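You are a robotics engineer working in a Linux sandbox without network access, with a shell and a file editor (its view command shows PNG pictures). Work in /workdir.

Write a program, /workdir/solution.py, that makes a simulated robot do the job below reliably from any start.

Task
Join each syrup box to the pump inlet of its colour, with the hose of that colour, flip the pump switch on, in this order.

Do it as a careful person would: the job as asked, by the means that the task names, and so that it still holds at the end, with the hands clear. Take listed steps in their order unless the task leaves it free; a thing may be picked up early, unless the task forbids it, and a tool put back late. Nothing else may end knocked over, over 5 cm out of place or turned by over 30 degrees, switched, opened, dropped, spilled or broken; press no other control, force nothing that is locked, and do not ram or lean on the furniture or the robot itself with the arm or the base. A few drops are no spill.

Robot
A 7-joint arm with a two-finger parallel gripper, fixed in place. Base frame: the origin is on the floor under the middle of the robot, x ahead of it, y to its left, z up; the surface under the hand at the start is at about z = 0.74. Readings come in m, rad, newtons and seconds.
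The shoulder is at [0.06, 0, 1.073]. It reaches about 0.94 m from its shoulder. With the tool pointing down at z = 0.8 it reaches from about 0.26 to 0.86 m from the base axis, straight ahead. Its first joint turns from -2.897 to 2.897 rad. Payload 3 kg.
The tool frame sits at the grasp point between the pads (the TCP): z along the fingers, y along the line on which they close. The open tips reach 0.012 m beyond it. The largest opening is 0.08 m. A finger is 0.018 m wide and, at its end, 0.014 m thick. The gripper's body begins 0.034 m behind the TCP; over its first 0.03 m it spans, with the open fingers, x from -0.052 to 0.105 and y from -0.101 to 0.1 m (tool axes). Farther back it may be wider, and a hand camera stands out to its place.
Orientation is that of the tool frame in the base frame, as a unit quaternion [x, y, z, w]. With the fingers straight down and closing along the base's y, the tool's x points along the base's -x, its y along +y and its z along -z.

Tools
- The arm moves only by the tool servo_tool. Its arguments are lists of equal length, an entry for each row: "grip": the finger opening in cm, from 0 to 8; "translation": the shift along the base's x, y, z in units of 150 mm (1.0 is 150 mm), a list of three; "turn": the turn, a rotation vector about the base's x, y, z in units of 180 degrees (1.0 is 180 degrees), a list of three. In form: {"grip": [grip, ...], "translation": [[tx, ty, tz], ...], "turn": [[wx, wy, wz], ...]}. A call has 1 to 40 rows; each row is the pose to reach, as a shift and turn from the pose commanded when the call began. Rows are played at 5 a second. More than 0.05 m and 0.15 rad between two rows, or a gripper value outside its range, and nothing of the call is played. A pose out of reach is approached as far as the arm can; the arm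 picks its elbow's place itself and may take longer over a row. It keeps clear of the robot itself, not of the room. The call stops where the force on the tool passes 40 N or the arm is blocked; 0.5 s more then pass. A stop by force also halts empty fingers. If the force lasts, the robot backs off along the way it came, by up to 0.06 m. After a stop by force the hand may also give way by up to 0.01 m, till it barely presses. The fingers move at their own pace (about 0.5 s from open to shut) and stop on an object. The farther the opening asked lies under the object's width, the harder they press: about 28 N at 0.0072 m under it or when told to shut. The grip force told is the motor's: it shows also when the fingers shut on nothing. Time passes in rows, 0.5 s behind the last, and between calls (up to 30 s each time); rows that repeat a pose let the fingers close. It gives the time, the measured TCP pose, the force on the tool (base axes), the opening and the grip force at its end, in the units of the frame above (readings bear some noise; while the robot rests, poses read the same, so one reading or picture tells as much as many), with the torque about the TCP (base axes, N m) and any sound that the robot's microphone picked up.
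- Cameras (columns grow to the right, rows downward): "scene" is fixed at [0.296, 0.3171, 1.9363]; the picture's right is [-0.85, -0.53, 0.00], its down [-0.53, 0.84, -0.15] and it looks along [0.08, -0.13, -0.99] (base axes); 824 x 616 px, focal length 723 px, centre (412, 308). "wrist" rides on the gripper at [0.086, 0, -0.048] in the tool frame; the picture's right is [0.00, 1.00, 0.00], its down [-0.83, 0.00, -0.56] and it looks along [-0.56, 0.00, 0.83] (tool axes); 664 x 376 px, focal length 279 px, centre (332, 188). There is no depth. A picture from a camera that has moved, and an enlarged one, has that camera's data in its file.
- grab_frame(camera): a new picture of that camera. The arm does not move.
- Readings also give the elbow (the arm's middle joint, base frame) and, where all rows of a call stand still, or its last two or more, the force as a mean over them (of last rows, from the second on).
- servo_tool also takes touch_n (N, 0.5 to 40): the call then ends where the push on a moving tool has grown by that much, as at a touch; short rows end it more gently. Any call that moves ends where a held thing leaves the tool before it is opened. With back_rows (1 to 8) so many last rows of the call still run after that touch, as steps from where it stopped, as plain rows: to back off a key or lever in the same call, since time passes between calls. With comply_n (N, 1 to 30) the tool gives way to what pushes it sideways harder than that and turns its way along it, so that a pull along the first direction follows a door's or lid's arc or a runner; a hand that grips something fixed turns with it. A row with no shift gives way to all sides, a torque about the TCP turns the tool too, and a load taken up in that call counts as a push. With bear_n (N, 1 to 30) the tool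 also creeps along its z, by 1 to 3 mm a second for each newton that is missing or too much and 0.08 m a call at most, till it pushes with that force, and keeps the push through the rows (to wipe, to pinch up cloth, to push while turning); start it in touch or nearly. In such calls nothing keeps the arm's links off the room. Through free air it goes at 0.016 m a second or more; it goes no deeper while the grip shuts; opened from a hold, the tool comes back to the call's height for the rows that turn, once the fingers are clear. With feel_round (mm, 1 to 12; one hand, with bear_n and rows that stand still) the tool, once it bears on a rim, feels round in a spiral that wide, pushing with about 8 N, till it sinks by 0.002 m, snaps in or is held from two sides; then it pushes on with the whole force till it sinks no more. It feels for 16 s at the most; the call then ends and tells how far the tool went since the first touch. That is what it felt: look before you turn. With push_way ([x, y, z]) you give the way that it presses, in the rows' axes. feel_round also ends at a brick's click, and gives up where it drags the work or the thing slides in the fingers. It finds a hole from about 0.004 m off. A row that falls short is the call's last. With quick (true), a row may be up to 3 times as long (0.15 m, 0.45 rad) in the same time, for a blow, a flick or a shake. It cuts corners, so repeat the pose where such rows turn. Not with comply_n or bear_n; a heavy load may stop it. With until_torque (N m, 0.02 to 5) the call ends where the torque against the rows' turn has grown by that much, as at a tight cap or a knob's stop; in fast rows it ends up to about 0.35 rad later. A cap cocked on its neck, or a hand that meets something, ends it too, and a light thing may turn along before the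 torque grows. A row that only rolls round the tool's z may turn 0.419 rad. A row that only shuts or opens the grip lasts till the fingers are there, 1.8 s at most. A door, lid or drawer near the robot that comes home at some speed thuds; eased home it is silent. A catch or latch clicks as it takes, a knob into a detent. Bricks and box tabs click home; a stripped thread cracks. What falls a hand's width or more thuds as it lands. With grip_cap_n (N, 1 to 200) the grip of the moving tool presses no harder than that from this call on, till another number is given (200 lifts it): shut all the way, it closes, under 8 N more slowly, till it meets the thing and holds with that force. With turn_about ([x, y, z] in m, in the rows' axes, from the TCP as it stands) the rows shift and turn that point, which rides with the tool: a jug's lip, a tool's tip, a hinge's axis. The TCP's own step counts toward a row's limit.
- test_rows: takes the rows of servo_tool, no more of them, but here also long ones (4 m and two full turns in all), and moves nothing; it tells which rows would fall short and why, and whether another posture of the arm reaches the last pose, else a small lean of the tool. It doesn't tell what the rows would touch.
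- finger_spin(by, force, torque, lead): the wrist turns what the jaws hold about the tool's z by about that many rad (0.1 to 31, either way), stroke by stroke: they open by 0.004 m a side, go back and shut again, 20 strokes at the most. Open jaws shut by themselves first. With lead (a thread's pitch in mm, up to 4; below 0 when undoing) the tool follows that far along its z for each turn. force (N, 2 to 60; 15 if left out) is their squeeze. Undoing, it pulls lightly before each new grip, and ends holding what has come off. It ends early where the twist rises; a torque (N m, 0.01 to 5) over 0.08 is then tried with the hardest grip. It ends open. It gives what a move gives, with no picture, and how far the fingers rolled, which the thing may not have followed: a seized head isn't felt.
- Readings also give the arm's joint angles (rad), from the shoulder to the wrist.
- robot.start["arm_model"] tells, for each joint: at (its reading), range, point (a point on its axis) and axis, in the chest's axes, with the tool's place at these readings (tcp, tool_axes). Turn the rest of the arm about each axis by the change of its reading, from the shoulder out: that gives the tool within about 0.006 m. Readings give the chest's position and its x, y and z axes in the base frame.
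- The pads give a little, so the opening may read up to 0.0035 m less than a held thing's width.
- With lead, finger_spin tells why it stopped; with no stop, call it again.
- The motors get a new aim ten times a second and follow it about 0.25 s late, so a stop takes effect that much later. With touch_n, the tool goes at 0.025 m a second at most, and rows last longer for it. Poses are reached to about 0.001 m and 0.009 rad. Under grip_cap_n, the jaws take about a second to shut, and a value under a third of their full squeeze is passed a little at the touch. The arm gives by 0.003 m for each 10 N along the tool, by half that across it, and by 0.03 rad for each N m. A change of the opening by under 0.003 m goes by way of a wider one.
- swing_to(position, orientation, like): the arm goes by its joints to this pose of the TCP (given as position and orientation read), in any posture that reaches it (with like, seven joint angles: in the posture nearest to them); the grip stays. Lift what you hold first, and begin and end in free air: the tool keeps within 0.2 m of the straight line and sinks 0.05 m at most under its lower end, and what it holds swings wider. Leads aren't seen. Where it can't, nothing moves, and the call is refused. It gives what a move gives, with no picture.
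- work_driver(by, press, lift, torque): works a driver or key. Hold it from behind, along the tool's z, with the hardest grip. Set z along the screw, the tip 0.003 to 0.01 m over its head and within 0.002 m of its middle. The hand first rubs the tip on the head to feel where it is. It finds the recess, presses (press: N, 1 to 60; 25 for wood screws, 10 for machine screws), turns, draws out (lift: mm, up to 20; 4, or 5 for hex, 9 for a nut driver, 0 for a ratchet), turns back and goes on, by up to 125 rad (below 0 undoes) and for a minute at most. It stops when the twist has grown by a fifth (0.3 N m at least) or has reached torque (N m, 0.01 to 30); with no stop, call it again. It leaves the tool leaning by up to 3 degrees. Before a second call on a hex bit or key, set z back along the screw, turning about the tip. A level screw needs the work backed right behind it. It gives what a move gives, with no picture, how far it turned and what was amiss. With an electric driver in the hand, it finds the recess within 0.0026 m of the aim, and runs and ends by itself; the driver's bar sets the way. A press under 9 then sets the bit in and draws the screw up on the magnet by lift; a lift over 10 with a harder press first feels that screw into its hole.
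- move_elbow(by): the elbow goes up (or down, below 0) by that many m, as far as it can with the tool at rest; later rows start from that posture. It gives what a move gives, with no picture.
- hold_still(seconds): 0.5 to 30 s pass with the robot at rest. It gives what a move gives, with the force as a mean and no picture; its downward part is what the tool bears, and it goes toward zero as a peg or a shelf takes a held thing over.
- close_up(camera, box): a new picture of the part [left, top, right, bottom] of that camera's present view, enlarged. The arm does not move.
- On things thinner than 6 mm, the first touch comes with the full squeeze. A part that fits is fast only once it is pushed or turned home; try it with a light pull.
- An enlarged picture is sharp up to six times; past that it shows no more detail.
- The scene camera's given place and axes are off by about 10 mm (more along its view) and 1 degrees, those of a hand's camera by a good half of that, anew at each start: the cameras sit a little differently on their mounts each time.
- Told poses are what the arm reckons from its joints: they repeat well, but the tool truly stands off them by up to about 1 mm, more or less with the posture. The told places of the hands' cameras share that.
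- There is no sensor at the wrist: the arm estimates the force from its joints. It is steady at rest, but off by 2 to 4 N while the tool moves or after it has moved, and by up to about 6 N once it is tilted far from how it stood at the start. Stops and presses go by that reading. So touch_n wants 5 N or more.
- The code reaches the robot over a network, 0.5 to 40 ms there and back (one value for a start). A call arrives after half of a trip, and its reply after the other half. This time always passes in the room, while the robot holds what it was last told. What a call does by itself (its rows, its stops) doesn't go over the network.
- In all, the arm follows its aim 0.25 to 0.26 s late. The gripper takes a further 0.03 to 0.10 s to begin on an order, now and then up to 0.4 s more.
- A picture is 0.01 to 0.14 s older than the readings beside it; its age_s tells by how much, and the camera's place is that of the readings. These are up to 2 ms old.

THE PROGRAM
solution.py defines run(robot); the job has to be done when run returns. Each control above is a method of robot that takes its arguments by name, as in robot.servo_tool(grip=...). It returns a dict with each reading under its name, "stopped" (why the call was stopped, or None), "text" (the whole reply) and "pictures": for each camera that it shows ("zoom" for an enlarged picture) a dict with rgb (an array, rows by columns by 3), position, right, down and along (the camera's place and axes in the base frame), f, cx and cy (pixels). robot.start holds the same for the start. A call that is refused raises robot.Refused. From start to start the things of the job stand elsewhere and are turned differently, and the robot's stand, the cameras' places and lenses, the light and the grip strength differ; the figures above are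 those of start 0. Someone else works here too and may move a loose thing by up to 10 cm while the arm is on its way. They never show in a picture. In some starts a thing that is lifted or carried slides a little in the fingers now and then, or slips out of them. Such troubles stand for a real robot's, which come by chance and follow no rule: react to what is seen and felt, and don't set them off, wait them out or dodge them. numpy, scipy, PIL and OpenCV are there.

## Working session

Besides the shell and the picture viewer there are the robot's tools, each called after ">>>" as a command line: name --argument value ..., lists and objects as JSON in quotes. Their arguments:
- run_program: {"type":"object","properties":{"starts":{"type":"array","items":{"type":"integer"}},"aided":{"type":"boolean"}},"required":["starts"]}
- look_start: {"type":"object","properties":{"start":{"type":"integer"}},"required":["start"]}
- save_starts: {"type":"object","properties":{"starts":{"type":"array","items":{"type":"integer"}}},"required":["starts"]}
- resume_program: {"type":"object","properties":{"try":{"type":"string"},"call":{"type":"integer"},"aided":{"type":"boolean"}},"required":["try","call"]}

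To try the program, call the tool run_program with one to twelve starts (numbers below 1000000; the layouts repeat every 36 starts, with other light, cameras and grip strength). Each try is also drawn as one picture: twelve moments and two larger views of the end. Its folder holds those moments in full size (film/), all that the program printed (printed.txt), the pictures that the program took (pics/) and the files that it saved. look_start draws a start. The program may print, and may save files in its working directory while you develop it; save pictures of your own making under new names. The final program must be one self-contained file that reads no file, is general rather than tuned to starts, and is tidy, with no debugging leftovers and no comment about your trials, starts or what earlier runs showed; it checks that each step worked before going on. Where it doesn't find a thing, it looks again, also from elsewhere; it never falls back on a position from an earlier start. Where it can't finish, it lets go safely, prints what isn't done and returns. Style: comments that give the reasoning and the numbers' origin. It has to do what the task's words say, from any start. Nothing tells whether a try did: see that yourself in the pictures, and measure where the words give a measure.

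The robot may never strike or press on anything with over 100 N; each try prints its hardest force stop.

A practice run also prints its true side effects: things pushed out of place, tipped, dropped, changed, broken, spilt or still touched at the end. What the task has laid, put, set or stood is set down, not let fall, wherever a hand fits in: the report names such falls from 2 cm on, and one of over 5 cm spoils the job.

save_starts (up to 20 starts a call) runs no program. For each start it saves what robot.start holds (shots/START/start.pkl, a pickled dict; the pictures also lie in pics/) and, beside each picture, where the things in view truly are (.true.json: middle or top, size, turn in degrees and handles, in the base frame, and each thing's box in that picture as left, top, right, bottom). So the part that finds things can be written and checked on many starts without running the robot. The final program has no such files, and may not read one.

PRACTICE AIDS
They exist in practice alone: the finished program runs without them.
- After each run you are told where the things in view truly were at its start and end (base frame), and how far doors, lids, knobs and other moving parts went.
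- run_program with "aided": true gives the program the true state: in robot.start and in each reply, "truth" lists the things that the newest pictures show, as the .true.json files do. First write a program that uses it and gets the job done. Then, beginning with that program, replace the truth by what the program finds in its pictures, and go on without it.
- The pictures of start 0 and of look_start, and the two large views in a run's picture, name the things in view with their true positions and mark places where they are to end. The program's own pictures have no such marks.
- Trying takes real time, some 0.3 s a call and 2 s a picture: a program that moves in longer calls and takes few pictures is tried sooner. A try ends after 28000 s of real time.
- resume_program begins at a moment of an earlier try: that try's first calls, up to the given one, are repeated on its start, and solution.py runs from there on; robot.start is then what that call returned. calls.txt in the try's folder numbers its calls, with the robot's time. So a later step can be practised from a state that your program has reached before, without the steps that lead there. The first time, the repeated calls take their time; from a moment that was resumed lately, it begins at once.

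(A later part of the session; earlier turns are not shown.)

```bash
cd /workdir && ls && wc -l src/*.py && cat build.sh && cat src/a_base.py src/b_row.py
```

```text
build.sh
col.py
e1.py
e10.py
e2.py
e3.py
e4.py
e5.py
e6.py
e7.py
e8.py
e9.py
lg.sh
lib.py
m1.py
m2.py
m3.py
mont.py
ms.sh
pics
rows.pkl
runs
shots
solution.py
src
st.sh
st1.py
start0
t_box.py
t_cal.py
t_chain.py
t_col.py
t_fit.py
t_fit2.py
t_fitset.py
t_kin.py
t_lay.py
t_lay2.py
t_map.py
t_moves.py
t_plan.py
t_pole.py
t_r2.py
t_reach.py
t_ring.py
t_row.py
t_sw2.py
t_x.py
tmp
xlib.py
  137 src/a_base.py
   33 src/b_row.py
  275 src/c_arm.py
   49 src/d_ring.py
   85 src/dbg.py
  145 src/e_map.py
  142 src/f_station.py
  262 src/g_plan.py
  301 src/h_job.py
 1429 total
#!/bin/sh
cat src/a_base.py src/b_row.py src/c_arm.py src/d_ring.py src/e_map.py src/f_station.py $(ls src/g_*.py src/h_*.py 2>/dev/null) src/dbg.py "$@" > solution.py
python3 -c "import ast;ast.parse(open('solution.py').read())"
import cv2
import numpy as np
from scipy.optimize import least_squares
from scipy.spatial import cKDTree
from scipy.spatial.transform import Rotation

TABLE = 0.74
BOX_TOP, BOX_DEPTH, BOX_HALF, LABEL_DEPTH = 0.89, 0.20, 0.043, 0.05
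PUMP_TOP, PUMP_HALF = 0.84, 0.125
PORT_Z = 0.785
BOX_SLOTS = (-0.352, -0.262, -0.172, 0.172, 0.262, 0.352)
INLET_SLOTS = (-0.10, -0.06, -0.02, 0.02, 0.06, 0.10)
INLET_RING, BOX_RING = 0.01475, 0.01665
PUMP_DEPTH = 0.20
PLUG_RADIUS, HOSE_RADIUS = 0.008, 0.004
BODY_RADIUS, FERRULE_RADIUS = 0.0077, 0.005
PLUG_HALF, TIP_LENGTH, FERRULE_LENGTH = 0.015, 0.012, 0.010
UP = np.array([0.0, 0.0, 1.0])

HUES = {"red": (-20, 7), "brown": (7, 37), "orange": (7, 37), "yellow": (37, 70),
        "green": (85, 160), "blue": (195, 250)}
ORANGE_CHROMA = 0.37
UNSEEN, BARE = 0, 1
LABELS = {colour: k for k, colour in enumerate(HUES, 2)}
CARDBOARD = ((24, 42), (0.25, 0.66), (0.60, 1.5))


def heading(angle):
    return np.array([np.cos(angle), np.sin(angle), 0.0])


def turn(axis, angle):
    return Rotation.from_rotvec(np.asarray(axis, float) * angle).as_matrix()


def spun(points, yaws):
    """The points turned about the upright axis, once for each of the yaws."""
    cos, sin = np.cos(yaws)[..., None], np.sin(yaws)[..., None]
    x, y, z = np.atleast_2d(points).T
    return np.stack([cos * x - sin * y, sin * x + cos * y, z + 0 * cos], -1)


def wrap(angle):
    return (angle + np.pi) % (2 * np.pi) - np.pi


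def grid(*axes):
    return np.stack(np.meshgrid(*axes, indexing="ij"), -1).reshape(-1, len(axes))


def disc(diameter):
    return cv2.getStructuringElement(cv2.MORPH_ELLIPSE, (diameter, diameter))


def label_of(hue, chroma):
    labels = np.full(np.shape(hue), BARE)
    for colour, (low, high) in HUES.items():
        labels[(hue >= low) & (hue < high)] = LABELS[colour]
    return np.where((labels == LABELS["orange"]) & (chroma < ORANGE_CHROMA), LABELS["brown"], labels)


class Frame:
    def __init__(self, origin, yaw):
        self.origin, self.yaw = np.array([origin[0], origin[1], 0.0]), yaw
        self.axes = turn(UP, yaw)

    def world(self, local):
        return np.asarray(local, float) @ self.axes.T + self.origin

    def local(self, world):
        return (np.asarray(world, float) - self.origin) @ self.axes


class Trouble(Exception):
    """A step did not work; the hand is empty or must be emptied before the next."""


class View:
    def __init__(self, picture, white=None, mount=None):
        self.rgb = picture["rgb"]
        self.told_origin = np.array(picture["position"], float)
        self.told_axes = np.array([picture[k] for k in ("right", "down", "along")], float).T
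        self.f, self.centre = picture["f"], np.array([picture["cx"], picture["cy"]], float)
        self.size = np.array(self.rgb.shape[1::-1])
        self.remount(np.zeros(6) if mount is None else mount)
        self.balance(self.guess_white() if white is None else white)

    def remount(self, mount):
        self.origin = self.told_origin + self.told_axes @ mount[:3]
        self.axes = self.told_axes @ Rotation.from_rotvec(mount[3:]).as_matrix()

    def guess_white(self):
        pixels = self.rgb[::4, ::4].reshape(-1, 3).astype(float)
        pale = pixels[pixels.min(1) >= np.percentile(pixels.min(1), 75)]
        return np.median(pale, 0)

    def balance(self, white):
        self.white = white
        self.image = cv2.GaussianBlur(self.rgb.astype(np.float32), (0, 0), 0.6) / np.float32(white)
        self.hsv = cv2.cvtColor(self.image, cv2.COLOR_RGB2HSV)
        self.hsv[..., 0] = (self.hsv[..., 0] + 60) % 360 - 60

    def labels(self, blur=5):
        hue, saturation, value = np.moveaxis(self.hsv, -1, 0)
        chroma = saturation * value
        strongest = cv2.dilate(saturation, disc(blur))
        painted = (saturation > 0.5 * strongest) & (strongest > 0.27) & (chroma > 0.07)
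        # Gloss pales a stripe in the middle of a plug.
        painted |= (cv2.morphologyEx(np.uint8(painted), cv2.MORPH_CLOSE, disc(9)) > 0) & (saturation > 0.17)
        chroma = cv2.dilate(chroma, disc(blur))
        # The same gloss turns brown toward red, but leaves it duller than red is.
        return np.where(painted, label_of(hue + 6 * (chroma < 0.28), chroma), BARE).astype(np.uint8)

    def project(self, points):
        local = (np.asarray(points, float) - self.origin) @ self.axes
        return self.centre + self.f * local[..., :2] / np.maximum(local[..., 2:], 1e-6)

    def rays(self, pixels):
        flat = (np.asarray(pixels, float) - self.centre) / self.f
        return flat @ self.axes[:, :2].T + self.axes[:, 2]

    def on_plane(self, pixels, point, normal):
        rays = self.rays(pixels)
        return self.origin + rays * (((point - self.origin) @ normal) / (rays @ normal))[..., None]

    def pick(self, image, points):
        pixels = self.project(points)
        columns, rows = np.clip(pixels, 0, self.size - 1).astype(int).T
        return image[rows, columns] * ((pixels >= 0) & (pixels < self.size)).all(1)

    def sample(self, image, points, blend=cv2.INTER_LINEAR):
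        # Pixel k covers k to k + 1, so its middle is at k + 0.5.
        pixels = np.clip(self.project(points) - 0.5, -1e4, 1e4).astype(np.float32)
        shape = pixels.shape[:-1]
        pixels = pixels.reshape(-1, shape[-1], 2)
        values = cv2.remap(image, pixels[..., 0], pixels[..., 1], blend)
        return values.reshape(shape + image.shape[2:])


def find_row(views):
    step, reach = 0.01, 1.3
    line = np.arange(-reach, reach, step)
    plane = grid(line, line, [0.0]).reshape(len(line), len(line), 3)
    maps = np.zeros((3, len(line), len(line)), np.float32)
    for view in views:
        card = cv2.inRange(view.hsv, *np.transpose(CARDBOARD)).astype(np.float32) / 255
        label = np.float32((view.labels() > BARE) & (view.hsv[..., 1] > 0.4)) * (1 - card)
        dark = ((view.hsv[..., 2] < 0.6) & (view.hsv[..., 1] < 0.3)).astype(np.float32)
        for k, (mask, z) in enumerate(((card, BOX_TOP), (label, BOX_TOP), (dark, PUMP_TOP))):
            maps[k] = np.maximum(maps[k], view.sample(cv2.blur(mask, (5, 5)), plane + z * UP))
    patch = np.arange(-45, 46) * step
    patch = grid(patch, patch, [0.0]).reshape(91, 91, 3)
    best = (-np.inf, None)
    for yaw in np.radians(np.arange(-180, 180, 2)):
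        u, v, _ = np.moveaxis(Frame((0, 0), yaw).local(patch), -1, 0)
        boxes = (abs(v) > PUMP_HALF) & (abs(v) < BOX_SLOTS[-1] + BOX_HALF)
        card = boxes & (u > LABEL_DEPTH) & (u < BOX_DEPTH)
        label = boxes & (u > 0) & (u < LABEL_DEPTH)
        pump = (abs(v) < PUMP_HALF) & (u > 0) & (u < 0.16)
        share = [m / m.sum() for m in (card, label, pump)]
        kernels = (share[0] - 0.5 * share[1] - share[2], share[1] - share[0], 0.5 * share[2])
        score = sum(cv2.filter2D(m, -1, k.astype(np.float32), borderType=cv2.BORDER_CONSTANT)
                    for m, k in zip(maps, kernels))
        # The ports face the robot and lie within its reach.
        ahead = plane @ heading(yaw)
        score[(ahead < 0.3) | (np.linalg.norm(plane, axis=-1) > 1.0)] = -np.inf
        at = np.unravel_index(score.argmax(), score.shape)
        if score[at] > best[0]:
            best = (score[at], Frame(plane[at], yaw))
    return best
```

```bash
cd /workdir && cat src/c_arm.py src/d_ring.py
```

```text
SHOULDER = np.array([0.06, 0.0, 1.073])
MAST = np.array([-0.167, 0.162])
POINTING_DOWN = np.diag([-1.0, 1.0, -1.0])
CRUISE = 0.94
HAND = np.concatenate([
    grid([-0.02, 0.02], np.linspace(-0.1, 0.1, 21), [-0.037]),
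    grid([-0.03, 0.03], np.linspace(-0.1, 0.1, 11), [-0.07, -0.1]),
    grid([-0.052], [-0.02, 0, 0.02], [-0.045, -0.085]),
    grid([0.07, 0.105], [-0.015, 0.015], [-0.053, -0.085]),
    grid([-0.009, 0.009], [-0.028, 0.028], [0.012]),
    spun([0.05, 0, -0.11], np.arange(8) * np.pi / 4)[:, 0],
])


def attitude(pose):
    return Rotation.from_euler("ZXY", pose[..., [3, 5, 4]] * [1, 1, -1]).as_matrix() @ POINTING_DOWN


def pose_at(position, yaw, tilt, roll=0.0):
    return np.array([*position, yaw, tilt, roll], float)


def pose_of(position, axes):
    yaw, roll, pitch = Rotation.from_matrix(axes @ POINTING_DOWN).as_euler("ZXY")
    return pose_at(position, yaw, -pitch, roll)


def azimuth_of(poses):
    return np.arctan2(poses[..., 1], poses[..., 0] - SHOULDER[0])


def facing(poses):
    """The yaw against the arm's own direction, unwound to the span that the last joint covers."""
    return wrap(poses[..., 3] - azimuth_of(poses) - np.pi / 4) + np.pi / 4


def cramp(poses):
    """By how much the wrist is too near to the shoulder's upright axis for the elbow to fold easily."""
    wrists = poses[..., :3] - 0.207 * attitude(poses)[..., 2]
    return np.maximum(0.33 - np.linalg.norm((wrists - SHOULDER)[..., :2], axis=-1), 0)


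def raised(pose, height):
    """The pose at this height, and so far from the base that it is not cramped."""
    return shifted(pose, (height - pose[2]) * UP + cramp(pose) * heading(azimuth_of(pose)))


def hand_at(positions, axes):
    return HAND @ np.swapaxes(axes, -1, -2) + positions[..., None, :]


def shifted(pose, shift):
    return pose + np.r_[shift, 0, 0, 0]


def between(start, goal, metres, radians):
    change = goal - start
    change[3] = wrap(change[3])
    count = max(np.linalg.norm(change[:3]) / metres, abs(change[3:]).sum() / radians, 1)
    return [start + change * f for f in np.linspace(0, 1, int(np.ceil(count)) + 1)[1:]]


class Joints:
    def __init__(self, start):
        model = start["arm_model"]
        chest, axes = np.array(start["chest position"]), np.array(start["chest axes"]).T
        self.zero = np.array(model["at"])
        self.low, self.high = np.array(model["range"]).T
        self.low[3] += 0.3
        self.axes = np.array(model["axis"]) @ axes.T
        self.axes /= np.linalg.norm(self.axes, axis=1, keepdims=True)
        self.points = np.array(model["point"]) @ axes.T + chest
        self.tcp = axes @ model["tcp"] + chest
        self.tool = axes @ np.array(model["tool_axes"]).T

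    def forward(self, angles):
        turns = Rotation.from_rotvec(self.axes * (angles - self.zero)[:, None]).as_matrix()
        rotation, shift = np.eye(3), np.zeros(3)
        axes, points = [], []
        for step, axis, point in zip(turns, self.axes, self.points):
            axes.append(rotation @ axis)
            points.append(rotation @ point + shift)
            shift = shift + rotation @ (point - step @ point)
            rotation = rotation @ step
        return rotation @ self.tcp + shift, rotation @ self.tool, np.array(axes), np.array(points)

    def pose(self, angles):
        return pose_of(*self.forward(angles)[:2])

    def margins(self, angles, axes, points):
        """How far the joints are from their ends and the elbow from the mast (0.1 m counts as 1 rad)."""
        away = np.r_[points[3, :2] - MAST, 0]
        distance = np.linalg.norm(away)
        rates = np.cross(axes, points[3] - points) @ away / distance * (np.arange(7) < 3)
        return (np.r_[angles - self.low, self.high - angles, 10 * (distance - 0.1)],
                np.vstack([np.eye(7), -np.eye(7), 10 * rates]))

    def solve(self, pose, like, liking, turn_weight=1e5):
        goal, angles = attitude(pose), like.copy()
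        scale = np.array([1e6] * 3 + [turn_weight] * 3)
        for _ in range(50):
            tcp, tool, axes, points = self.forward(angles)
            jacobian = np.c_[np.cross(axes, tcp - points), axes].T
            error = np.r_[pose[:3] - tcp, Rotation.from_matrix(goal @ tool.T).as_rotvec()]
            margins, rates = self.margins(angles, axes, points)
            lacking, rates = 0.28 - margins[margins < 0.28], rates[margins < 0.28]
            step = np.linalg.solve(jacobian.T * scale @ jacobian + 30 * rates.T @ rates + np.diag(liking + 0.5),
                                   jacobian.T * scale @ error + 30 * rates.T @ lacking - liking * (angles - like))
            angles = angles + step * min(1, 0.4 / abs(step).max())
            if abs(step).max() < 2e-3:
                break
        if np.linalg.norm(error[:3]) > 0.002 or turn_weight * error[3:] @ error[3:] > 40:
            return angles, -1.0
        return angles, margins.min()

    def follow(self, poses, angles):
        """The joint angles after going through these poses, and the least margin on the way."""
        margin = np.inf
        for pose in poses:
            if margin > 0:
                angles, left = self.solve(pose, angles, np.ones(7))
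                margin = min(margin, left)
        return angles, margin

    def posture(self, poses, present):
        """Joint angles for the first pose from which the others follow, and their margin to the ends."""
        azimuth, roll = azimuth_of(poses[0]), -facing(poses[0])
        best = (-np.inf, present, -1.0)
        for elbow, wrist in ((0, 0), (0.4, 1.2), (-0.4, -1.2), (-0.5, 2.3), (0.8, -2.0), (1.0, 0), (-1.0, 0)):
            like = np.array([azimuth - elbow, 0.5, elbow, 2.0, wrist, 0.6, roll - wrist])
            first, margin = self.solve(poses[0], like, np.array([0, 0, 1.0, 0, 0.3, 0, 0]))
            margin = min(margin, self.follow(poses[1:], first)[1])
            score = min(margin, 0.25) - 0.02 * np.linalg.norm(first - present) - 0.03 * first[2] ** 2
            if margin > 0 and score > best[0]:
                best = (score, first, margin)
            if margin > 0.4:
                break
        return best[1:]


class Arm:
    def __init__(self, robot):
        self.robot, self.reply = robot, robot.start
        self.joints = Joints(robot.start)
        self.aim = self.pose
        self.gap = lambda points: points[..., 2] - BOX_TOP
        self.grip = min(robot.start["gripper_width"], 0.08)
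        self.sounds = []

    @property
    def pose(self):
        return pose_of(self.reply["position"], Rotation.from_quat(self.reply["orientation"]).as_matrix())

    @property
    def angles(self):
        return np.array(self.reply["joint angles"])

    @property
    def force(self):
        return np.array(self.reply["wrist_force"])

    @property
    def width(self):
        return self.reply["gripper_width"]

    def rows(self, poses):
        back = attitude(self.aim).T
        return dict(grip=[100 * self.grip] * len(poses),
                    translation=[((p[:3] - self.aim[:3]) / 0.15).tolist() for p in poses],
                    turn=[(Rotation.from_matrix(attitude(p) @ back).as_rotvec() / np.pi).tolist()
                          for p in poses])

    def note(self, reply, goal):
        self.reply = reply
        if reply.get("heard"):
            self.sounds.append(str(reply["heard"]))
        arrived = not reply["stopped"] and not any("out of reach" in key for key in reply)
        self.aim = goal if arrived else self.pose
        DBG.arm(self)
        return arrived

    def play(self, poses, **options):
        for k in range(0, len(poses), 20):
            part = poses[k:k + 20]
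            if not self.note(self.robot.servo_tool(**self.rows(part), **options), part[-1]):
                return False
        return True

    def move(self, *goals, speed=0.12, grip=None, **options):
        if grip is not None:
            self.grip = grip
        poses = []
        for start, goal in zip((self.aim,) + goals, goals):
            poses += between(start, goal, speed / 5, 0.14)
        return self.play(poses, **options)

        self.grip = opening
        self.play([self.aim])

    def reaches(self, *poses):
        return self.joints.posture(poses, self.angles)[1] > 0.06

    def passes(self, end, stray, last):
        """Whether the hand stays clear, and near the straight line, while the joints turn evenly to end."""
        way = [self.joints.forward(angles) for angles in np.linspace(self.angles, end, 13)]
        tcps, axes = (np.array([step[k] for step in way]) for k in (0, 1))
        points = hand_at(tcps, axes)
        gaps = np.minimum(self.gap(points), points[..., 2] - TABLE - 0.04).min(1)
        wanted = min(0.025, gaps[0] - 0.002, gaps[-1] - 0.002 if last else np.inf)
        return (gaps.min() >= wanted and tcps[:, 2].min() > min(tcps[0, 2], tcps[-1, 2]) - 0.04
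                and np.linalg.norm(tcps - np.linspace(tcps[0], tcps[-1], 13), axis=1).max() < stray)

    def swing(self, goal, then=(), straight=False, aside=0.2 * UP):
        start, origin, stray = self.angles, self.aim, 0.025 if straight else 0.15
        end, margin = self.joints.follow(between(origin, goal, 0.1, 0.6), start) if straight else (start, 0)
        if margin < 0.03 or self.joints.follow(then, end)[1] < 0.03:
            if straight: DBG.log('fresh')
            end, margin = self.joints.posture([goal, *then], start)
        if margin <= 0:
            raise Trouble("a pose is out of reach")
        DBG.log('swing', np.round(end, 1), 'margin %.2f' % margin)
        done = 0.0
        while not (self.passes(end, stray, True) and self.swing_once(goal, end)):
            for turn_weight, stride, detour in grid([10, 0.01], [0.5, 0.3, 0.15, 0.07], [0, 0.2, 0.5, 1]):
                share = done + max(stride * (1 - done), 0.05)
                pose, even = shifted(origin + (goal - origin) * share, detour * aside), start + (end - start) * share
                pose[3] = self.joints.pose(even)[3]
                like, _ = self.joints.solve(pose, even, np.ones(7), turn_weight)
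                gain = np.linalg.norm(self.angles - end) - np.linalg.norm(like - end)
                if (share < 1 and gain > 0.5 * (share - done) * np.linalg.norm(end - start)
                        and self.passes(like, stray, False) and self.swing_once(self.joints.pose(like), like)):
                    done = share
                    break
            else:
                DBG.log('swing by rows')
                if not self.move(goal):
                    raise Trouble("the arm found no way")
                return

    def swing_once(self, pose, like):
        try:
            reply = self.robot.swing_to(position=pose[:3].tolist(), like=like.tolist(),
                                        orientation=Rotation.from_matrix(attitude(pose)).as_quat().tolist())
        except self.robot.Refused as refusal:
            DBG.log('refused', refusal, np.round(like, 2))
            return False
        if not self.note(reply, pose):
            raise Trouble("a swing was stopped")
        return True

    def travel(self, pose, then=(), speed=0.15):
        """A straight way through free air. Near the base the servo would fold the elbow to its end."""
        if cramp(pose) > 0.02:
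            self.swing(pose, then, straight=True)
        elif not self.move(pose, speed=speed):
            raise Trouble("the way was blocked")

    def go(self, pose, then=()):
        if self.aim[2] < CRUISE - 0.01:
            self.move(raised(self.aim, CRUISE), speed=0.2)
        if pose[2] >= CRUISE:
            return self.swing(pose, then)
        self.swing(raised(pose, CRUISE), [pose, *then])
        self.travel(pose, then)

    def go_near(self, pose):
        for _ in range(15):
            if self.reaches(pose):
                break
            outward = (pose[:3] - SHOULDER) * [1, 1, 0]
            distance = np.linalg.norm(outward)
            pose = shifted(pose, 0.02 * outward / distance * np.sign(0.5 - distance))
        self.go(pose)



def circle(radius, count):
    angles = np.arange(count) * 2 * np.pi / count
    return radius * np.stack([0 * angles, np.cos(angles), np.sin(angles)], -1)


def find_rings(view, face, radius, depth, side, turns=(0.0,), count=1):
    """The clearest white rings near a face, each as (colour inside, its frame, pixels on the line)."""
    scale = view.f / np.linalg.norm(face.world([0, np.mean(side), PORT_Z]) - view.origin)
    lines = cv2.morphologyEx(view.image.min(-1), cv2.MORPH_TOPHAT, disc(max(int(0.004 * scale) | 1, 5)))
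    soft = cv2.GaussianBlur(np.minimum(lines / 0.2, 1), (0, 0), 0.001 * scale)
    centres = face.world(grid(np.arange(*depth, 0.002), np.arange(*side, 0.0015), [PORT_Z]))
    yaws, scores = face.yaw + np.array(turns), []
    for yaw in yaws:
        around = [view.sample(soft, centres[:, None] + circle(share * radius, points) @ turn(UP, yaw).T).mean(1)
                  for share, points in ((1.0, 24), (0.7, 12), (1.25, 12))]
        scores.append(around[0] - 0.5 * (around[1] + around[2]))
    yaws, scores = yaws[np.argmax(scores, 0)], np.max(scores, 0)
    pixels, rings = view.project(centres), []
    while len(rings) < count and scores.max() > 0.08:
        best = scores.argmax()
        ring = Frame(centres[best], yaws[best])
        hue, saturation, value = np.median(
            view.sample(view.hsv, ring.world(circle(0.7 * radius, 24) + PORT_Z * UP), cv2.INTER_NEAREST), 0)
        DBG.rings.append((round(float(scores.max()), 2), int(hue), round(float(saturation), 2), round(float(value), 2)))
        label = label_of(hue, saturation * value)
        colour = next((colour for colour in HUES if LABELS[colour] == label), None)
        rings.append((colour, ring, ring_pixels(view, lines, ring, radius)))
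        scores[np.linalg.norm(pixels - pixels[best], axis=1) < 1.4 * radius * scale] = 0
    return rings


def ring_pixels(view, lines, face, radius):
    centre = face.world(PORT_Z * UP)
    radii = radius + np.linspace(-0.0035, 0.0035, 57)
    spokes = circle(1.0, 60) @ face.axes.T
    profiles = view.sample(lines, centre + spokes[:, None] * radii[:, None])
    peak = profiles.max(1, keepdims=True)
    weight = np.maximum(profiles - 0.6 * peak, 0) + 1e-9
    at = weight @ radii / weight.sum(1)
    spread = np.sqrt(np.maximum(weight @ radii ** 2 / weight.sum(1) - at ** 2, 0))
    good = (peak[:, 0] > 0.06) & (spread < 0.0006)
    return view.project(centre + spokes * at[:, None])[good]


def ring_misfit(view, pixels, face, radius, z=PORT_Z):
    centre = face.world(z * UP)
    return np.linalg.norm(view.on_plane(pixels, centre, face.axes[:, 0]) - centre, axis=1) - radius
```

```bash
cd /workdir && cat src/e_map.py src/f_station.py
```

```text
class Plug:
    def __init__(self, centre, yaw, pitch=0.0):
        self.centre, self.yaw, self.pitch = np.array(centre, float), yaw, pitch
        self.axes = turn(UP, yaw) @ turn((0, -1, 0), pitch)

    def world(self, local):
        return np.asarray(local, float) @ self.axes.T + self.centre

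    def borders(self, eye):
        """Where the body's colour ends as seen from one end: points, ways along and ways out, in its axes."""
        x, y, z = (eye - self.centre) @ self.axes
        front, grazing = np.arctan2(z, y), np.arccos(BODY_RADIUS / np.hypot(y, z))
        axis, half, borders = np.array([-np.sign(x), 0, 0]), PLUG_HALF - 0.0005, []
        for angle in front + np.linspace(-1.1, 1.1, 11):
            spoke = np.array([0, np.cos(angle), np.sin(angle)])
            borders += [(half * axis + BODY_RADIUS * spoke, np.cross(axis, spoke), axis),
                        (-half * axis + FERRULE_RADIUS * spoke, np.cross(axis, spoke), -axis)]
        for angle, x in grid([front - grazing, front + grazing], np.linspace(-0.012, 0.012, 11)):
            spoke = np.array([0, np.cos(angle), np.sin(angle)])
            borders.append((x * axis + BODY_RADIUS * spoke, axis, spoke))
        return np.swapaxes(borders, 0, 1)


def fit_plug(views, colour, plug):
    scales = [view.f / np.linalg.norm(plug.centre - view.origin) / 1000 for view in views]
    kin = [LABELS[other] for other in HUES if HUES[other] == HUES[colour]]
    masks = [np.float32(np.isin(view.labels(int(2 * scale) | 1), kin)) for view, scale in zip(views, scales)]
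    for span in (7.0, 5.0, 3.0, 1.5, 1.0):
        found = []
        for view, mask, scale in zip(views, masks, scales):
            points, along, out = plug.borders(view.origin)
            pixels = view.project(plug.world(points))
            along, out = [view.project(plug.world(points + 1e-4 * way)) - pixels for way in (along, out)]
            normals = along[:, ::-1] * [1, -1] / np.linalg.norm(along, axis=1, keepdims=True)
            normals *= np.sign((normals * out).sum(1, keepdims=True))
            steps = np.linspace(-span, span, 57) * scale
            lines = pixels[:, None] + normals[:, None] * steps[:, None]
            inside = cv2.remap(mask, np.float32(lines - 0.5), None, cv2.INTER_LINEAR) > 0.5
            distance = np.where(inside[:, :-1] & ~inside[:, 1:], abs(steps[:-1]), np.inf)
            good = np.isfinite(distance.min(1))
            border = (lines[:, :-1] + lines[:, 1:])[good, distance[good].argmin(1)] / 2
            found.append((view, points[good], border, normals[good] / scale))

        def misfit(values):
            trial = Plug(values[:3], *values[3:])
            return np.concatenate([[(values[2] - TABLE - PLUG_RADIUS) / 0.004, values[4] / 0.2]]
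                                  + [((view.project(trial.world(points)) - border) * normals).sum(1)
                                     for view, points, border, normals in found])

        fit = least_squares(misfit, [*plug.centre, plug.yaw, plug.pitch], loss="cauchy", f_scale=span / 3,
                            x_scale=[1e-3] * 3 + [0.05] * 2, max_nfev=20)
        plug = Plug(fit.x[:3], *fit.x[3:])
    agreeing = (abs(fit.fun) < 0.5).sum() / len(views)
    DBG.log('fit', colour, np.round(fit.x[:3], 4), np.round(np.degrees(fit.x[3:]), 1), 'agree', agreeing)
    # A plug can slope only as far as its middle is off the table.
    slope = max(plug.centre[2] - TABLE - BODY_RADIUS, 0) / PLUG_HALF
    return Plug(plug.centre, plug.yaw, np.clip(plug.pitch, -slope, slope)) if agreeing > 26 else None


def find_edge(views, row):
    depths, line = np.arange(-0.31, -0.17, 0.001), np.arange(-0.1, 0.1, 0.002)
    strengths = []
    for view in views:
        points = grid(depths, line + row.local(view.origin)[1], [TABLE]).reshape(len(depths), -1, 3)
        profile = np.median(view.sample(view.image, row.world(points)), 1)
        strengths.append(np.linalg.norm(profile[4:] - profile[:-4], axis=1))
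    return depths[2 + np.min(strengths, 0).argmax()]


class Sheet:
    """One picture laid flat on the table in 1 mm cells, with the height at which a second one agrees."""
    CORNER, SHAPE = np.array([-0.29, -0.66]), (400, 1320)
    HEIGHTS = np.arange(0.004, 0.053, 0.004)

    def __init__(self, views, labels, station):
        (view, other), row = views, station.row
        self.row = row
        u, v = (np.arange(count) / 1000 + corner for count, corner in zip(self.SHAPE, self.CORNER))
        flat = row.world(grid(u, v, [TABLE + PLUG_RADIUS])).reshape(*self.SHAPE, 3)
        self.labels = view.sample(labels[0], flat, cv2.INTER_NEAREST)
        self.labels[u < station.edge - 0.02] = UNSEEN
        cells = self.labels > BARE
        own, rays = self.labels[cells], flat[cells] - view.origin
        best, self.points = np.full(len(own), -np.inf), flat
        agreement, points = np.zeros(self.SHAPE, np.float32), flat[cells]
        weight = cv2.blur(np.float32(cells), (11, 11))[cells]
        for height in self.HEIGHTS:
            level = view.origin + rays * (TABLE + height - view.origin[2]) / rays[:, 2:]
            seen = other.pick(labels[1], level)
            agreement[cells] = np.where(seen == own, 1.0, 0.5 * (seen != BARE))
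            score = cv2.blur(agreement, (11, 11))[cells] / weight - 5 * abs(height - PLUG_RADIUS)
            points[score > best], best = level[score > best], np.maximum(score, best)
        self.points[cells] = points
        self.labels[cells] = np.where(best > 0.25, own, UNSEEN)

    def plugs(self, colour):
        cells = np.uint8(self.labels == LABELS[colour])
        thick = cv2.morphologyEx(cv2.morphologyEx(cells, cv2.MORPH_CLOSE, disc(5)), cv2.MORPH_OPEN, disc(13))
        count, parts = cv2.connectedComponents(thick)
        strand = self.points[(cells > 0) & (cv2.dilate(thick, disc(7)) == 0)][:, :2]
        for part in range(1, count):
            centre = self.points[(parts == part) & (cells > 0)].mean(0)
            spreads, axes = np.linalg.eigh(np.cov(self.row.axes[:2, :2] @ np.argwhere(parts == part).T / 1000))
            width, length = np.sqrt(12 * spreads)
            if not (0.021 < length < 0.044 and 0.011 < width < 0.022 and centre[2] < TABLE + 0.026):
                continue
            # The hose leaves the rear end, past the bare ferrule.
            ahead, astern = [(np.linalg.norm(strand - centre[:2] - way * 0.033 * axes[:, 1], axis=1) < 0.011).sum()
                             for way in (1, -1)]
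            if max(ahead, astern) > 15 + 1.5 * min(ahead, astern):
                x, y = axes[:, 1] * np.sign(astern - ahead)
                yield Plug(centre, np.arctan2(y, x))


class TableMap:
    def __init__(self, views, station):
        self.views = views
        labels = [view.labels() for view in views]
        for view, image in zip(views, labels):
            for frame, near, far, half, top in station.solids():
                corners = frame.world(grid([near - 0.005, far], [-half - 0.004, half + 0.004], [TABLE, top + 0.004]))
                outline = cv2.convexHull(np.clip(view.project(corners), -9e3, 9e3).astype(np.int32))
                cv2.fillConvexPoly(image, outline, UNSEEN)
        self.sheets = [Sheet(views[::way], labels[::way], station) for way in (1, -1)]
        self.hoses, self.plugs = {}, {}
        for colour in HUES:
            points = []
            for sheet in self.sheets:
                cells = cv2.morphologyEx(np.uint8(sheet.labels == LABELS[colour]), cv2.MORPH_OPEN, disc(3))
                _, parts, sizes, _ = cv2.connectedComponentsWithStats(cells)
                kept = (cells > 0) & (sizes[parts, cv2.CC_STAT_AREA] > 50)
                points.append(sheet.points[::2, ::2][kept[::2, ::2]])
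            self.hoses[colour], self.plugs[colour] = np.concatenate(points), []
            for plug in (plug for sheet in self.sheets for plug in sheet.plugs(colour)):
                known = [other.centre for other in self.plugs[colour]]
                known += [station.ports[port].world([-0.025, 0, PORT_Z]) for port in station.seated]
                if all(np.linalg.norm(plug.centre - centre) > 0.02 for centre in known):
                    self.plugs[colour].append(plug)
        self.others = {colour: cKDTree(np.concatenate([self.hoses[other] for other in HUES if other != colour])[:, :2])
                       for colour in HUES}

    def room(self, colour, poses, shape):
        """How far a flat shape that rides with each pose stays from the hoses of other colours."""
        points = (spun(shape, poses[..., 3]) + poses[..., None, :3])[..., :2]
        return np.minimum(self.others[colour].query(points, distance_upper_bound=0.04)[0].min(-1), 0.04)
class Station:
    def __init__(self, row):
        self.row, self.edge = row, None
        self.ports, self.seated = {}, set()

    def solids(self, plugs=False):
        solids = [(self.row, 0, PUMP_DEPTH, PUMP_HALF, PUMP_TOP)]
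        solids += [(face, 0, BOX_DEPTH, BOX_HALF, BOX_TOP)
                   for (_, kind), face in self.ports.items() if kind == "box"]
        if plugs:
            solids += [(self.ports[port], -0.045, 0, 0.009, PORT_Z + 0.009) for port in self.seated]
        return solids

    def gap(self, points, plugs=True):
        gap = np.inf
        for frame, near, far, half, top in self.solids(plugs):
            u, v, z = np.moveaxis(frame.local(points), -1, 0)
            gap = np.minimum(gap, np.maximum(np.maximum(near - u, u - far), np.maximum(abs(v) - half, z - top)))
        return gap

    def clearance(self, poses, plugs=True):
        return self.gap(hand_at(poses[..., :3], attitude(poses)), plugs).min(-1)

    def pose(self, u, v, z, yaw, tilt):
        return pose_at(self.row.world([u, v, z]), self.row.yaw + np.radians(yaw), np.radians(tilt))

    def anchor(self, colour):
        return next((kind for kind in ("inlet", "box") if (colour, kind) in self.seated), None)

    def side_of(self, colour):
        return np.sign(self.row.local(self.ports[colour, "box"].origin)[1])


class Eyes:
    def __init__(self, robot, arm):
        self.robot, self.arm = robot, arm
        self.white, self.mount = None, np.zeros(6)
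        self.lens = View(robot.start["pictures"]["wrist"])
        start = arm.pose
        self.lens_origin = (self.lens.told_origin - start[:3]) @ attitude(start)
        self.lens_axes = attitude(start).T @ self.lens.told_axes

    def look(self):
        picture = self.robot.grab_frame(camera="wrist")["pictures"]["wrist"]
        return View(picture, self.white, self.mount)

    def look_at(self, points, margin):
        pose, lens = self.arm.pose, self.lens
        lens.told_origin = pose[:3] + attitude(pose) @ self.lens_origin
        lens.told_axes = attitude(pose) @ self.lens_axes
        lens.remount(self.mount)
        pixels = lens.project(np.atleast_2d(points))
        spare = margin * lens.f / np.linalg.norm(np.atleast_2d(points).mean(0) - lens.origin)
        size = lens.size * np.clip(((np.ptp(pixels, axis=0) + 2 * spare) / lens.size).max(), 0.2, 1)
        corner = np.clip((pixels.max(0) + pixels.min(0) - size) / 2, 0, lens.size - size)
        reply = self.robot.close_up(camera="wrist", box=[int(x) for x in (*corner, *(corner + size))])
        return View(reply["pictures"]["zoom"], self.white, self.mount)


def locate_row(robot, eyes):
    views = [View(picture) for picture in robot.start["pictures"].values()]
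    for azimuth in np.radians([0, 45, -45, 0]):
        score, row = find_row(views)
        if score > 1.2:
            return row
        eyes.arm.go(pose_at(0.4 * heading(azimuth) + 1.2 * UP, azimuth, 0.0))
        views += [eyes.look(), View(robot.grab_frame(camera="scene")["pictures"]["scene"])]
    raise Trouble("the pump and the boxes were not found")


def calibrate(eyes, station):
    sightings = []
    for place in ((-0.07, 0, 0.97, 0, -15), (-0.12, -0.1, 0.95, 40, 5), (-0.12, 0.1, 0.95, -40, 5),
                  (-0.10, 0, 0.86, 0, 15)):
        eyes.arm.go_near(station.pose(*place))
        if eyes.white is None:
            view = eyes.look()
            table = station.row.world(grid(np.linspace(-0.19, -0.06, 20), np.linspace(-0.25, 0.25, 50), [TABLE]))
            eyes.white = np.median(view.sample(view.rgb, table), 0)
        view = eyes.look_at(station.row.world([[0, -PUMP_HALF, PORT_Z], [0, PUMP_HALF, PORT_Z]]), 0.035)
        rings = find_rings(view, station.row, INLET_RING, (-0.05, 0.05), (-0.15, 0.15), count=6)
        sightings += [(view, *ring) for ring in rings if ring[0] and len(ring[2]) > 35]
    centres = {colour: [face.origin for _, seen, face, _ in sightings if seen == colour] for colour in HUES}
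    if min(map(len, centres.values())) < 2:
        raise Trouble("not all inlets were found")
    centres = {colour: np.median(found, 0) for colour, found in centres.items()}
    order = sorted(HUES, key=lambda colour: station.row.local(centres[colour])[1])
    slots = dict(zip(order, INLET_SLOTS))

    def inlet(values, colour):
        return Frame(Frame(values[6:8], values[8]).world([0, slots[colour], 0]), values[8])

    def misfit(values):
        errors = [values[:6] / np.repeat([0.01, 0.02], 3)]
        for view, colour, _, pixels in sightings:
            view.remount(values[:6])
            errors.append(1000 * ring_misfit(view, pixels, inlet(values, colour), INLET_RING))
        return np.concatenate(errors)

    guess = np.r_[np.zeros(6), np.mean(list(centres.values()), 0)[:2], station.row.yaw]
    result = least_squares(misfit, guess, loss="soft_l1", f_scale=0.3, x_scale=1e-3)
    DBG.log('cal', len(sightings), np.round(result.x[:3] * 1e3, 1), np.round(np.degrees(result.x[3:6]), 2), result.x[6:], np.median(abs(result.fun)), eyes.white)
    if np.median(abs(result.fun)) > 0.4:
        raise Trouble("the inlets do not fit one pump")
    eyes.mount, station.row = result.x[:6], Frame(result.x[6:8], result.x[8])
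    station.ports.update({(colour, "inlet"): inlet(result.x, colour) for colour in HUES})


def measure_boxes(eyes, station, side):
    row, found = station.row, {}
    for u, v, z in ((-0.12, 0.26, 0.95), (-0.16, 0.33, 0.95), (-0.09, 0.2, 0.94)):
        eyes.arm.go_near(station.pose(u, side * v, z, 0, 10))
        view = eyes.look_at(row.world([[0, side * 0.15, PORT_Z], [0, side * 0.45, PORT_Z]]), 0.03)
        for colour, face, pixels in find_rings(view, row, BOX_RING, (-0.11, 0.03), sorted((side * 0.14, side * 0.48)),
                                               side * np.radians([0, 20]), count=4):
            if colour and colour not in found and len(pixels) > 35:
                fit = least_squares(lambda p: 1000 * ring_misfit(view, pixels, Frame(p[:2], p[2]), BOX_RING),
                                    [*face.origin[:2], face.yaw], loss="soft_l1", f_scale=0.2, x_scale=1e-3)
                if np.median(abs(fit.fun)) < 0.3:
                    found[colour] = Frame(fit.x[:2], fit.x[2])
                DBG.log('box', colour, len(pixels), np.round(row.local([*fit.x[:2], 0])[:2], 4), 'yaw %.1f' % np.degrees(fit.x[2] - row.yaw), 'med %.2f' % np.median(abs(fit.fun)))
        station.ports.update({(colour, "box"): face for colour, face in found.items()})
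        done = [colour for colour, kind in station.seated if kind == "box" and station.side_of(colour) == side]
        if len(found) + len(done) >= 3:
            return
    raise Trouble("not all boxes were found")


def survey(eyes, station, side):
    views = []
    places = [station.pose(-0.17, side * 0.14, 1.03, 0, -13), station.pose(-0.08, side * 0.28, 1.03, 0, -25)]
    for pose in sorted(places, key=lambda pose: np.linalg.norm(pose[:3] - eyes.arm.aim[:3])):
        eyes.arm.go_near(pose)
        views.append(eyes.look())
    if station.edge is None:
        station.edge = find_edge(views, station.row)
        DBG.log('edge', station.edge)
    table = TableMap(views, station)
    DBG.map(table, station)
    return table
```

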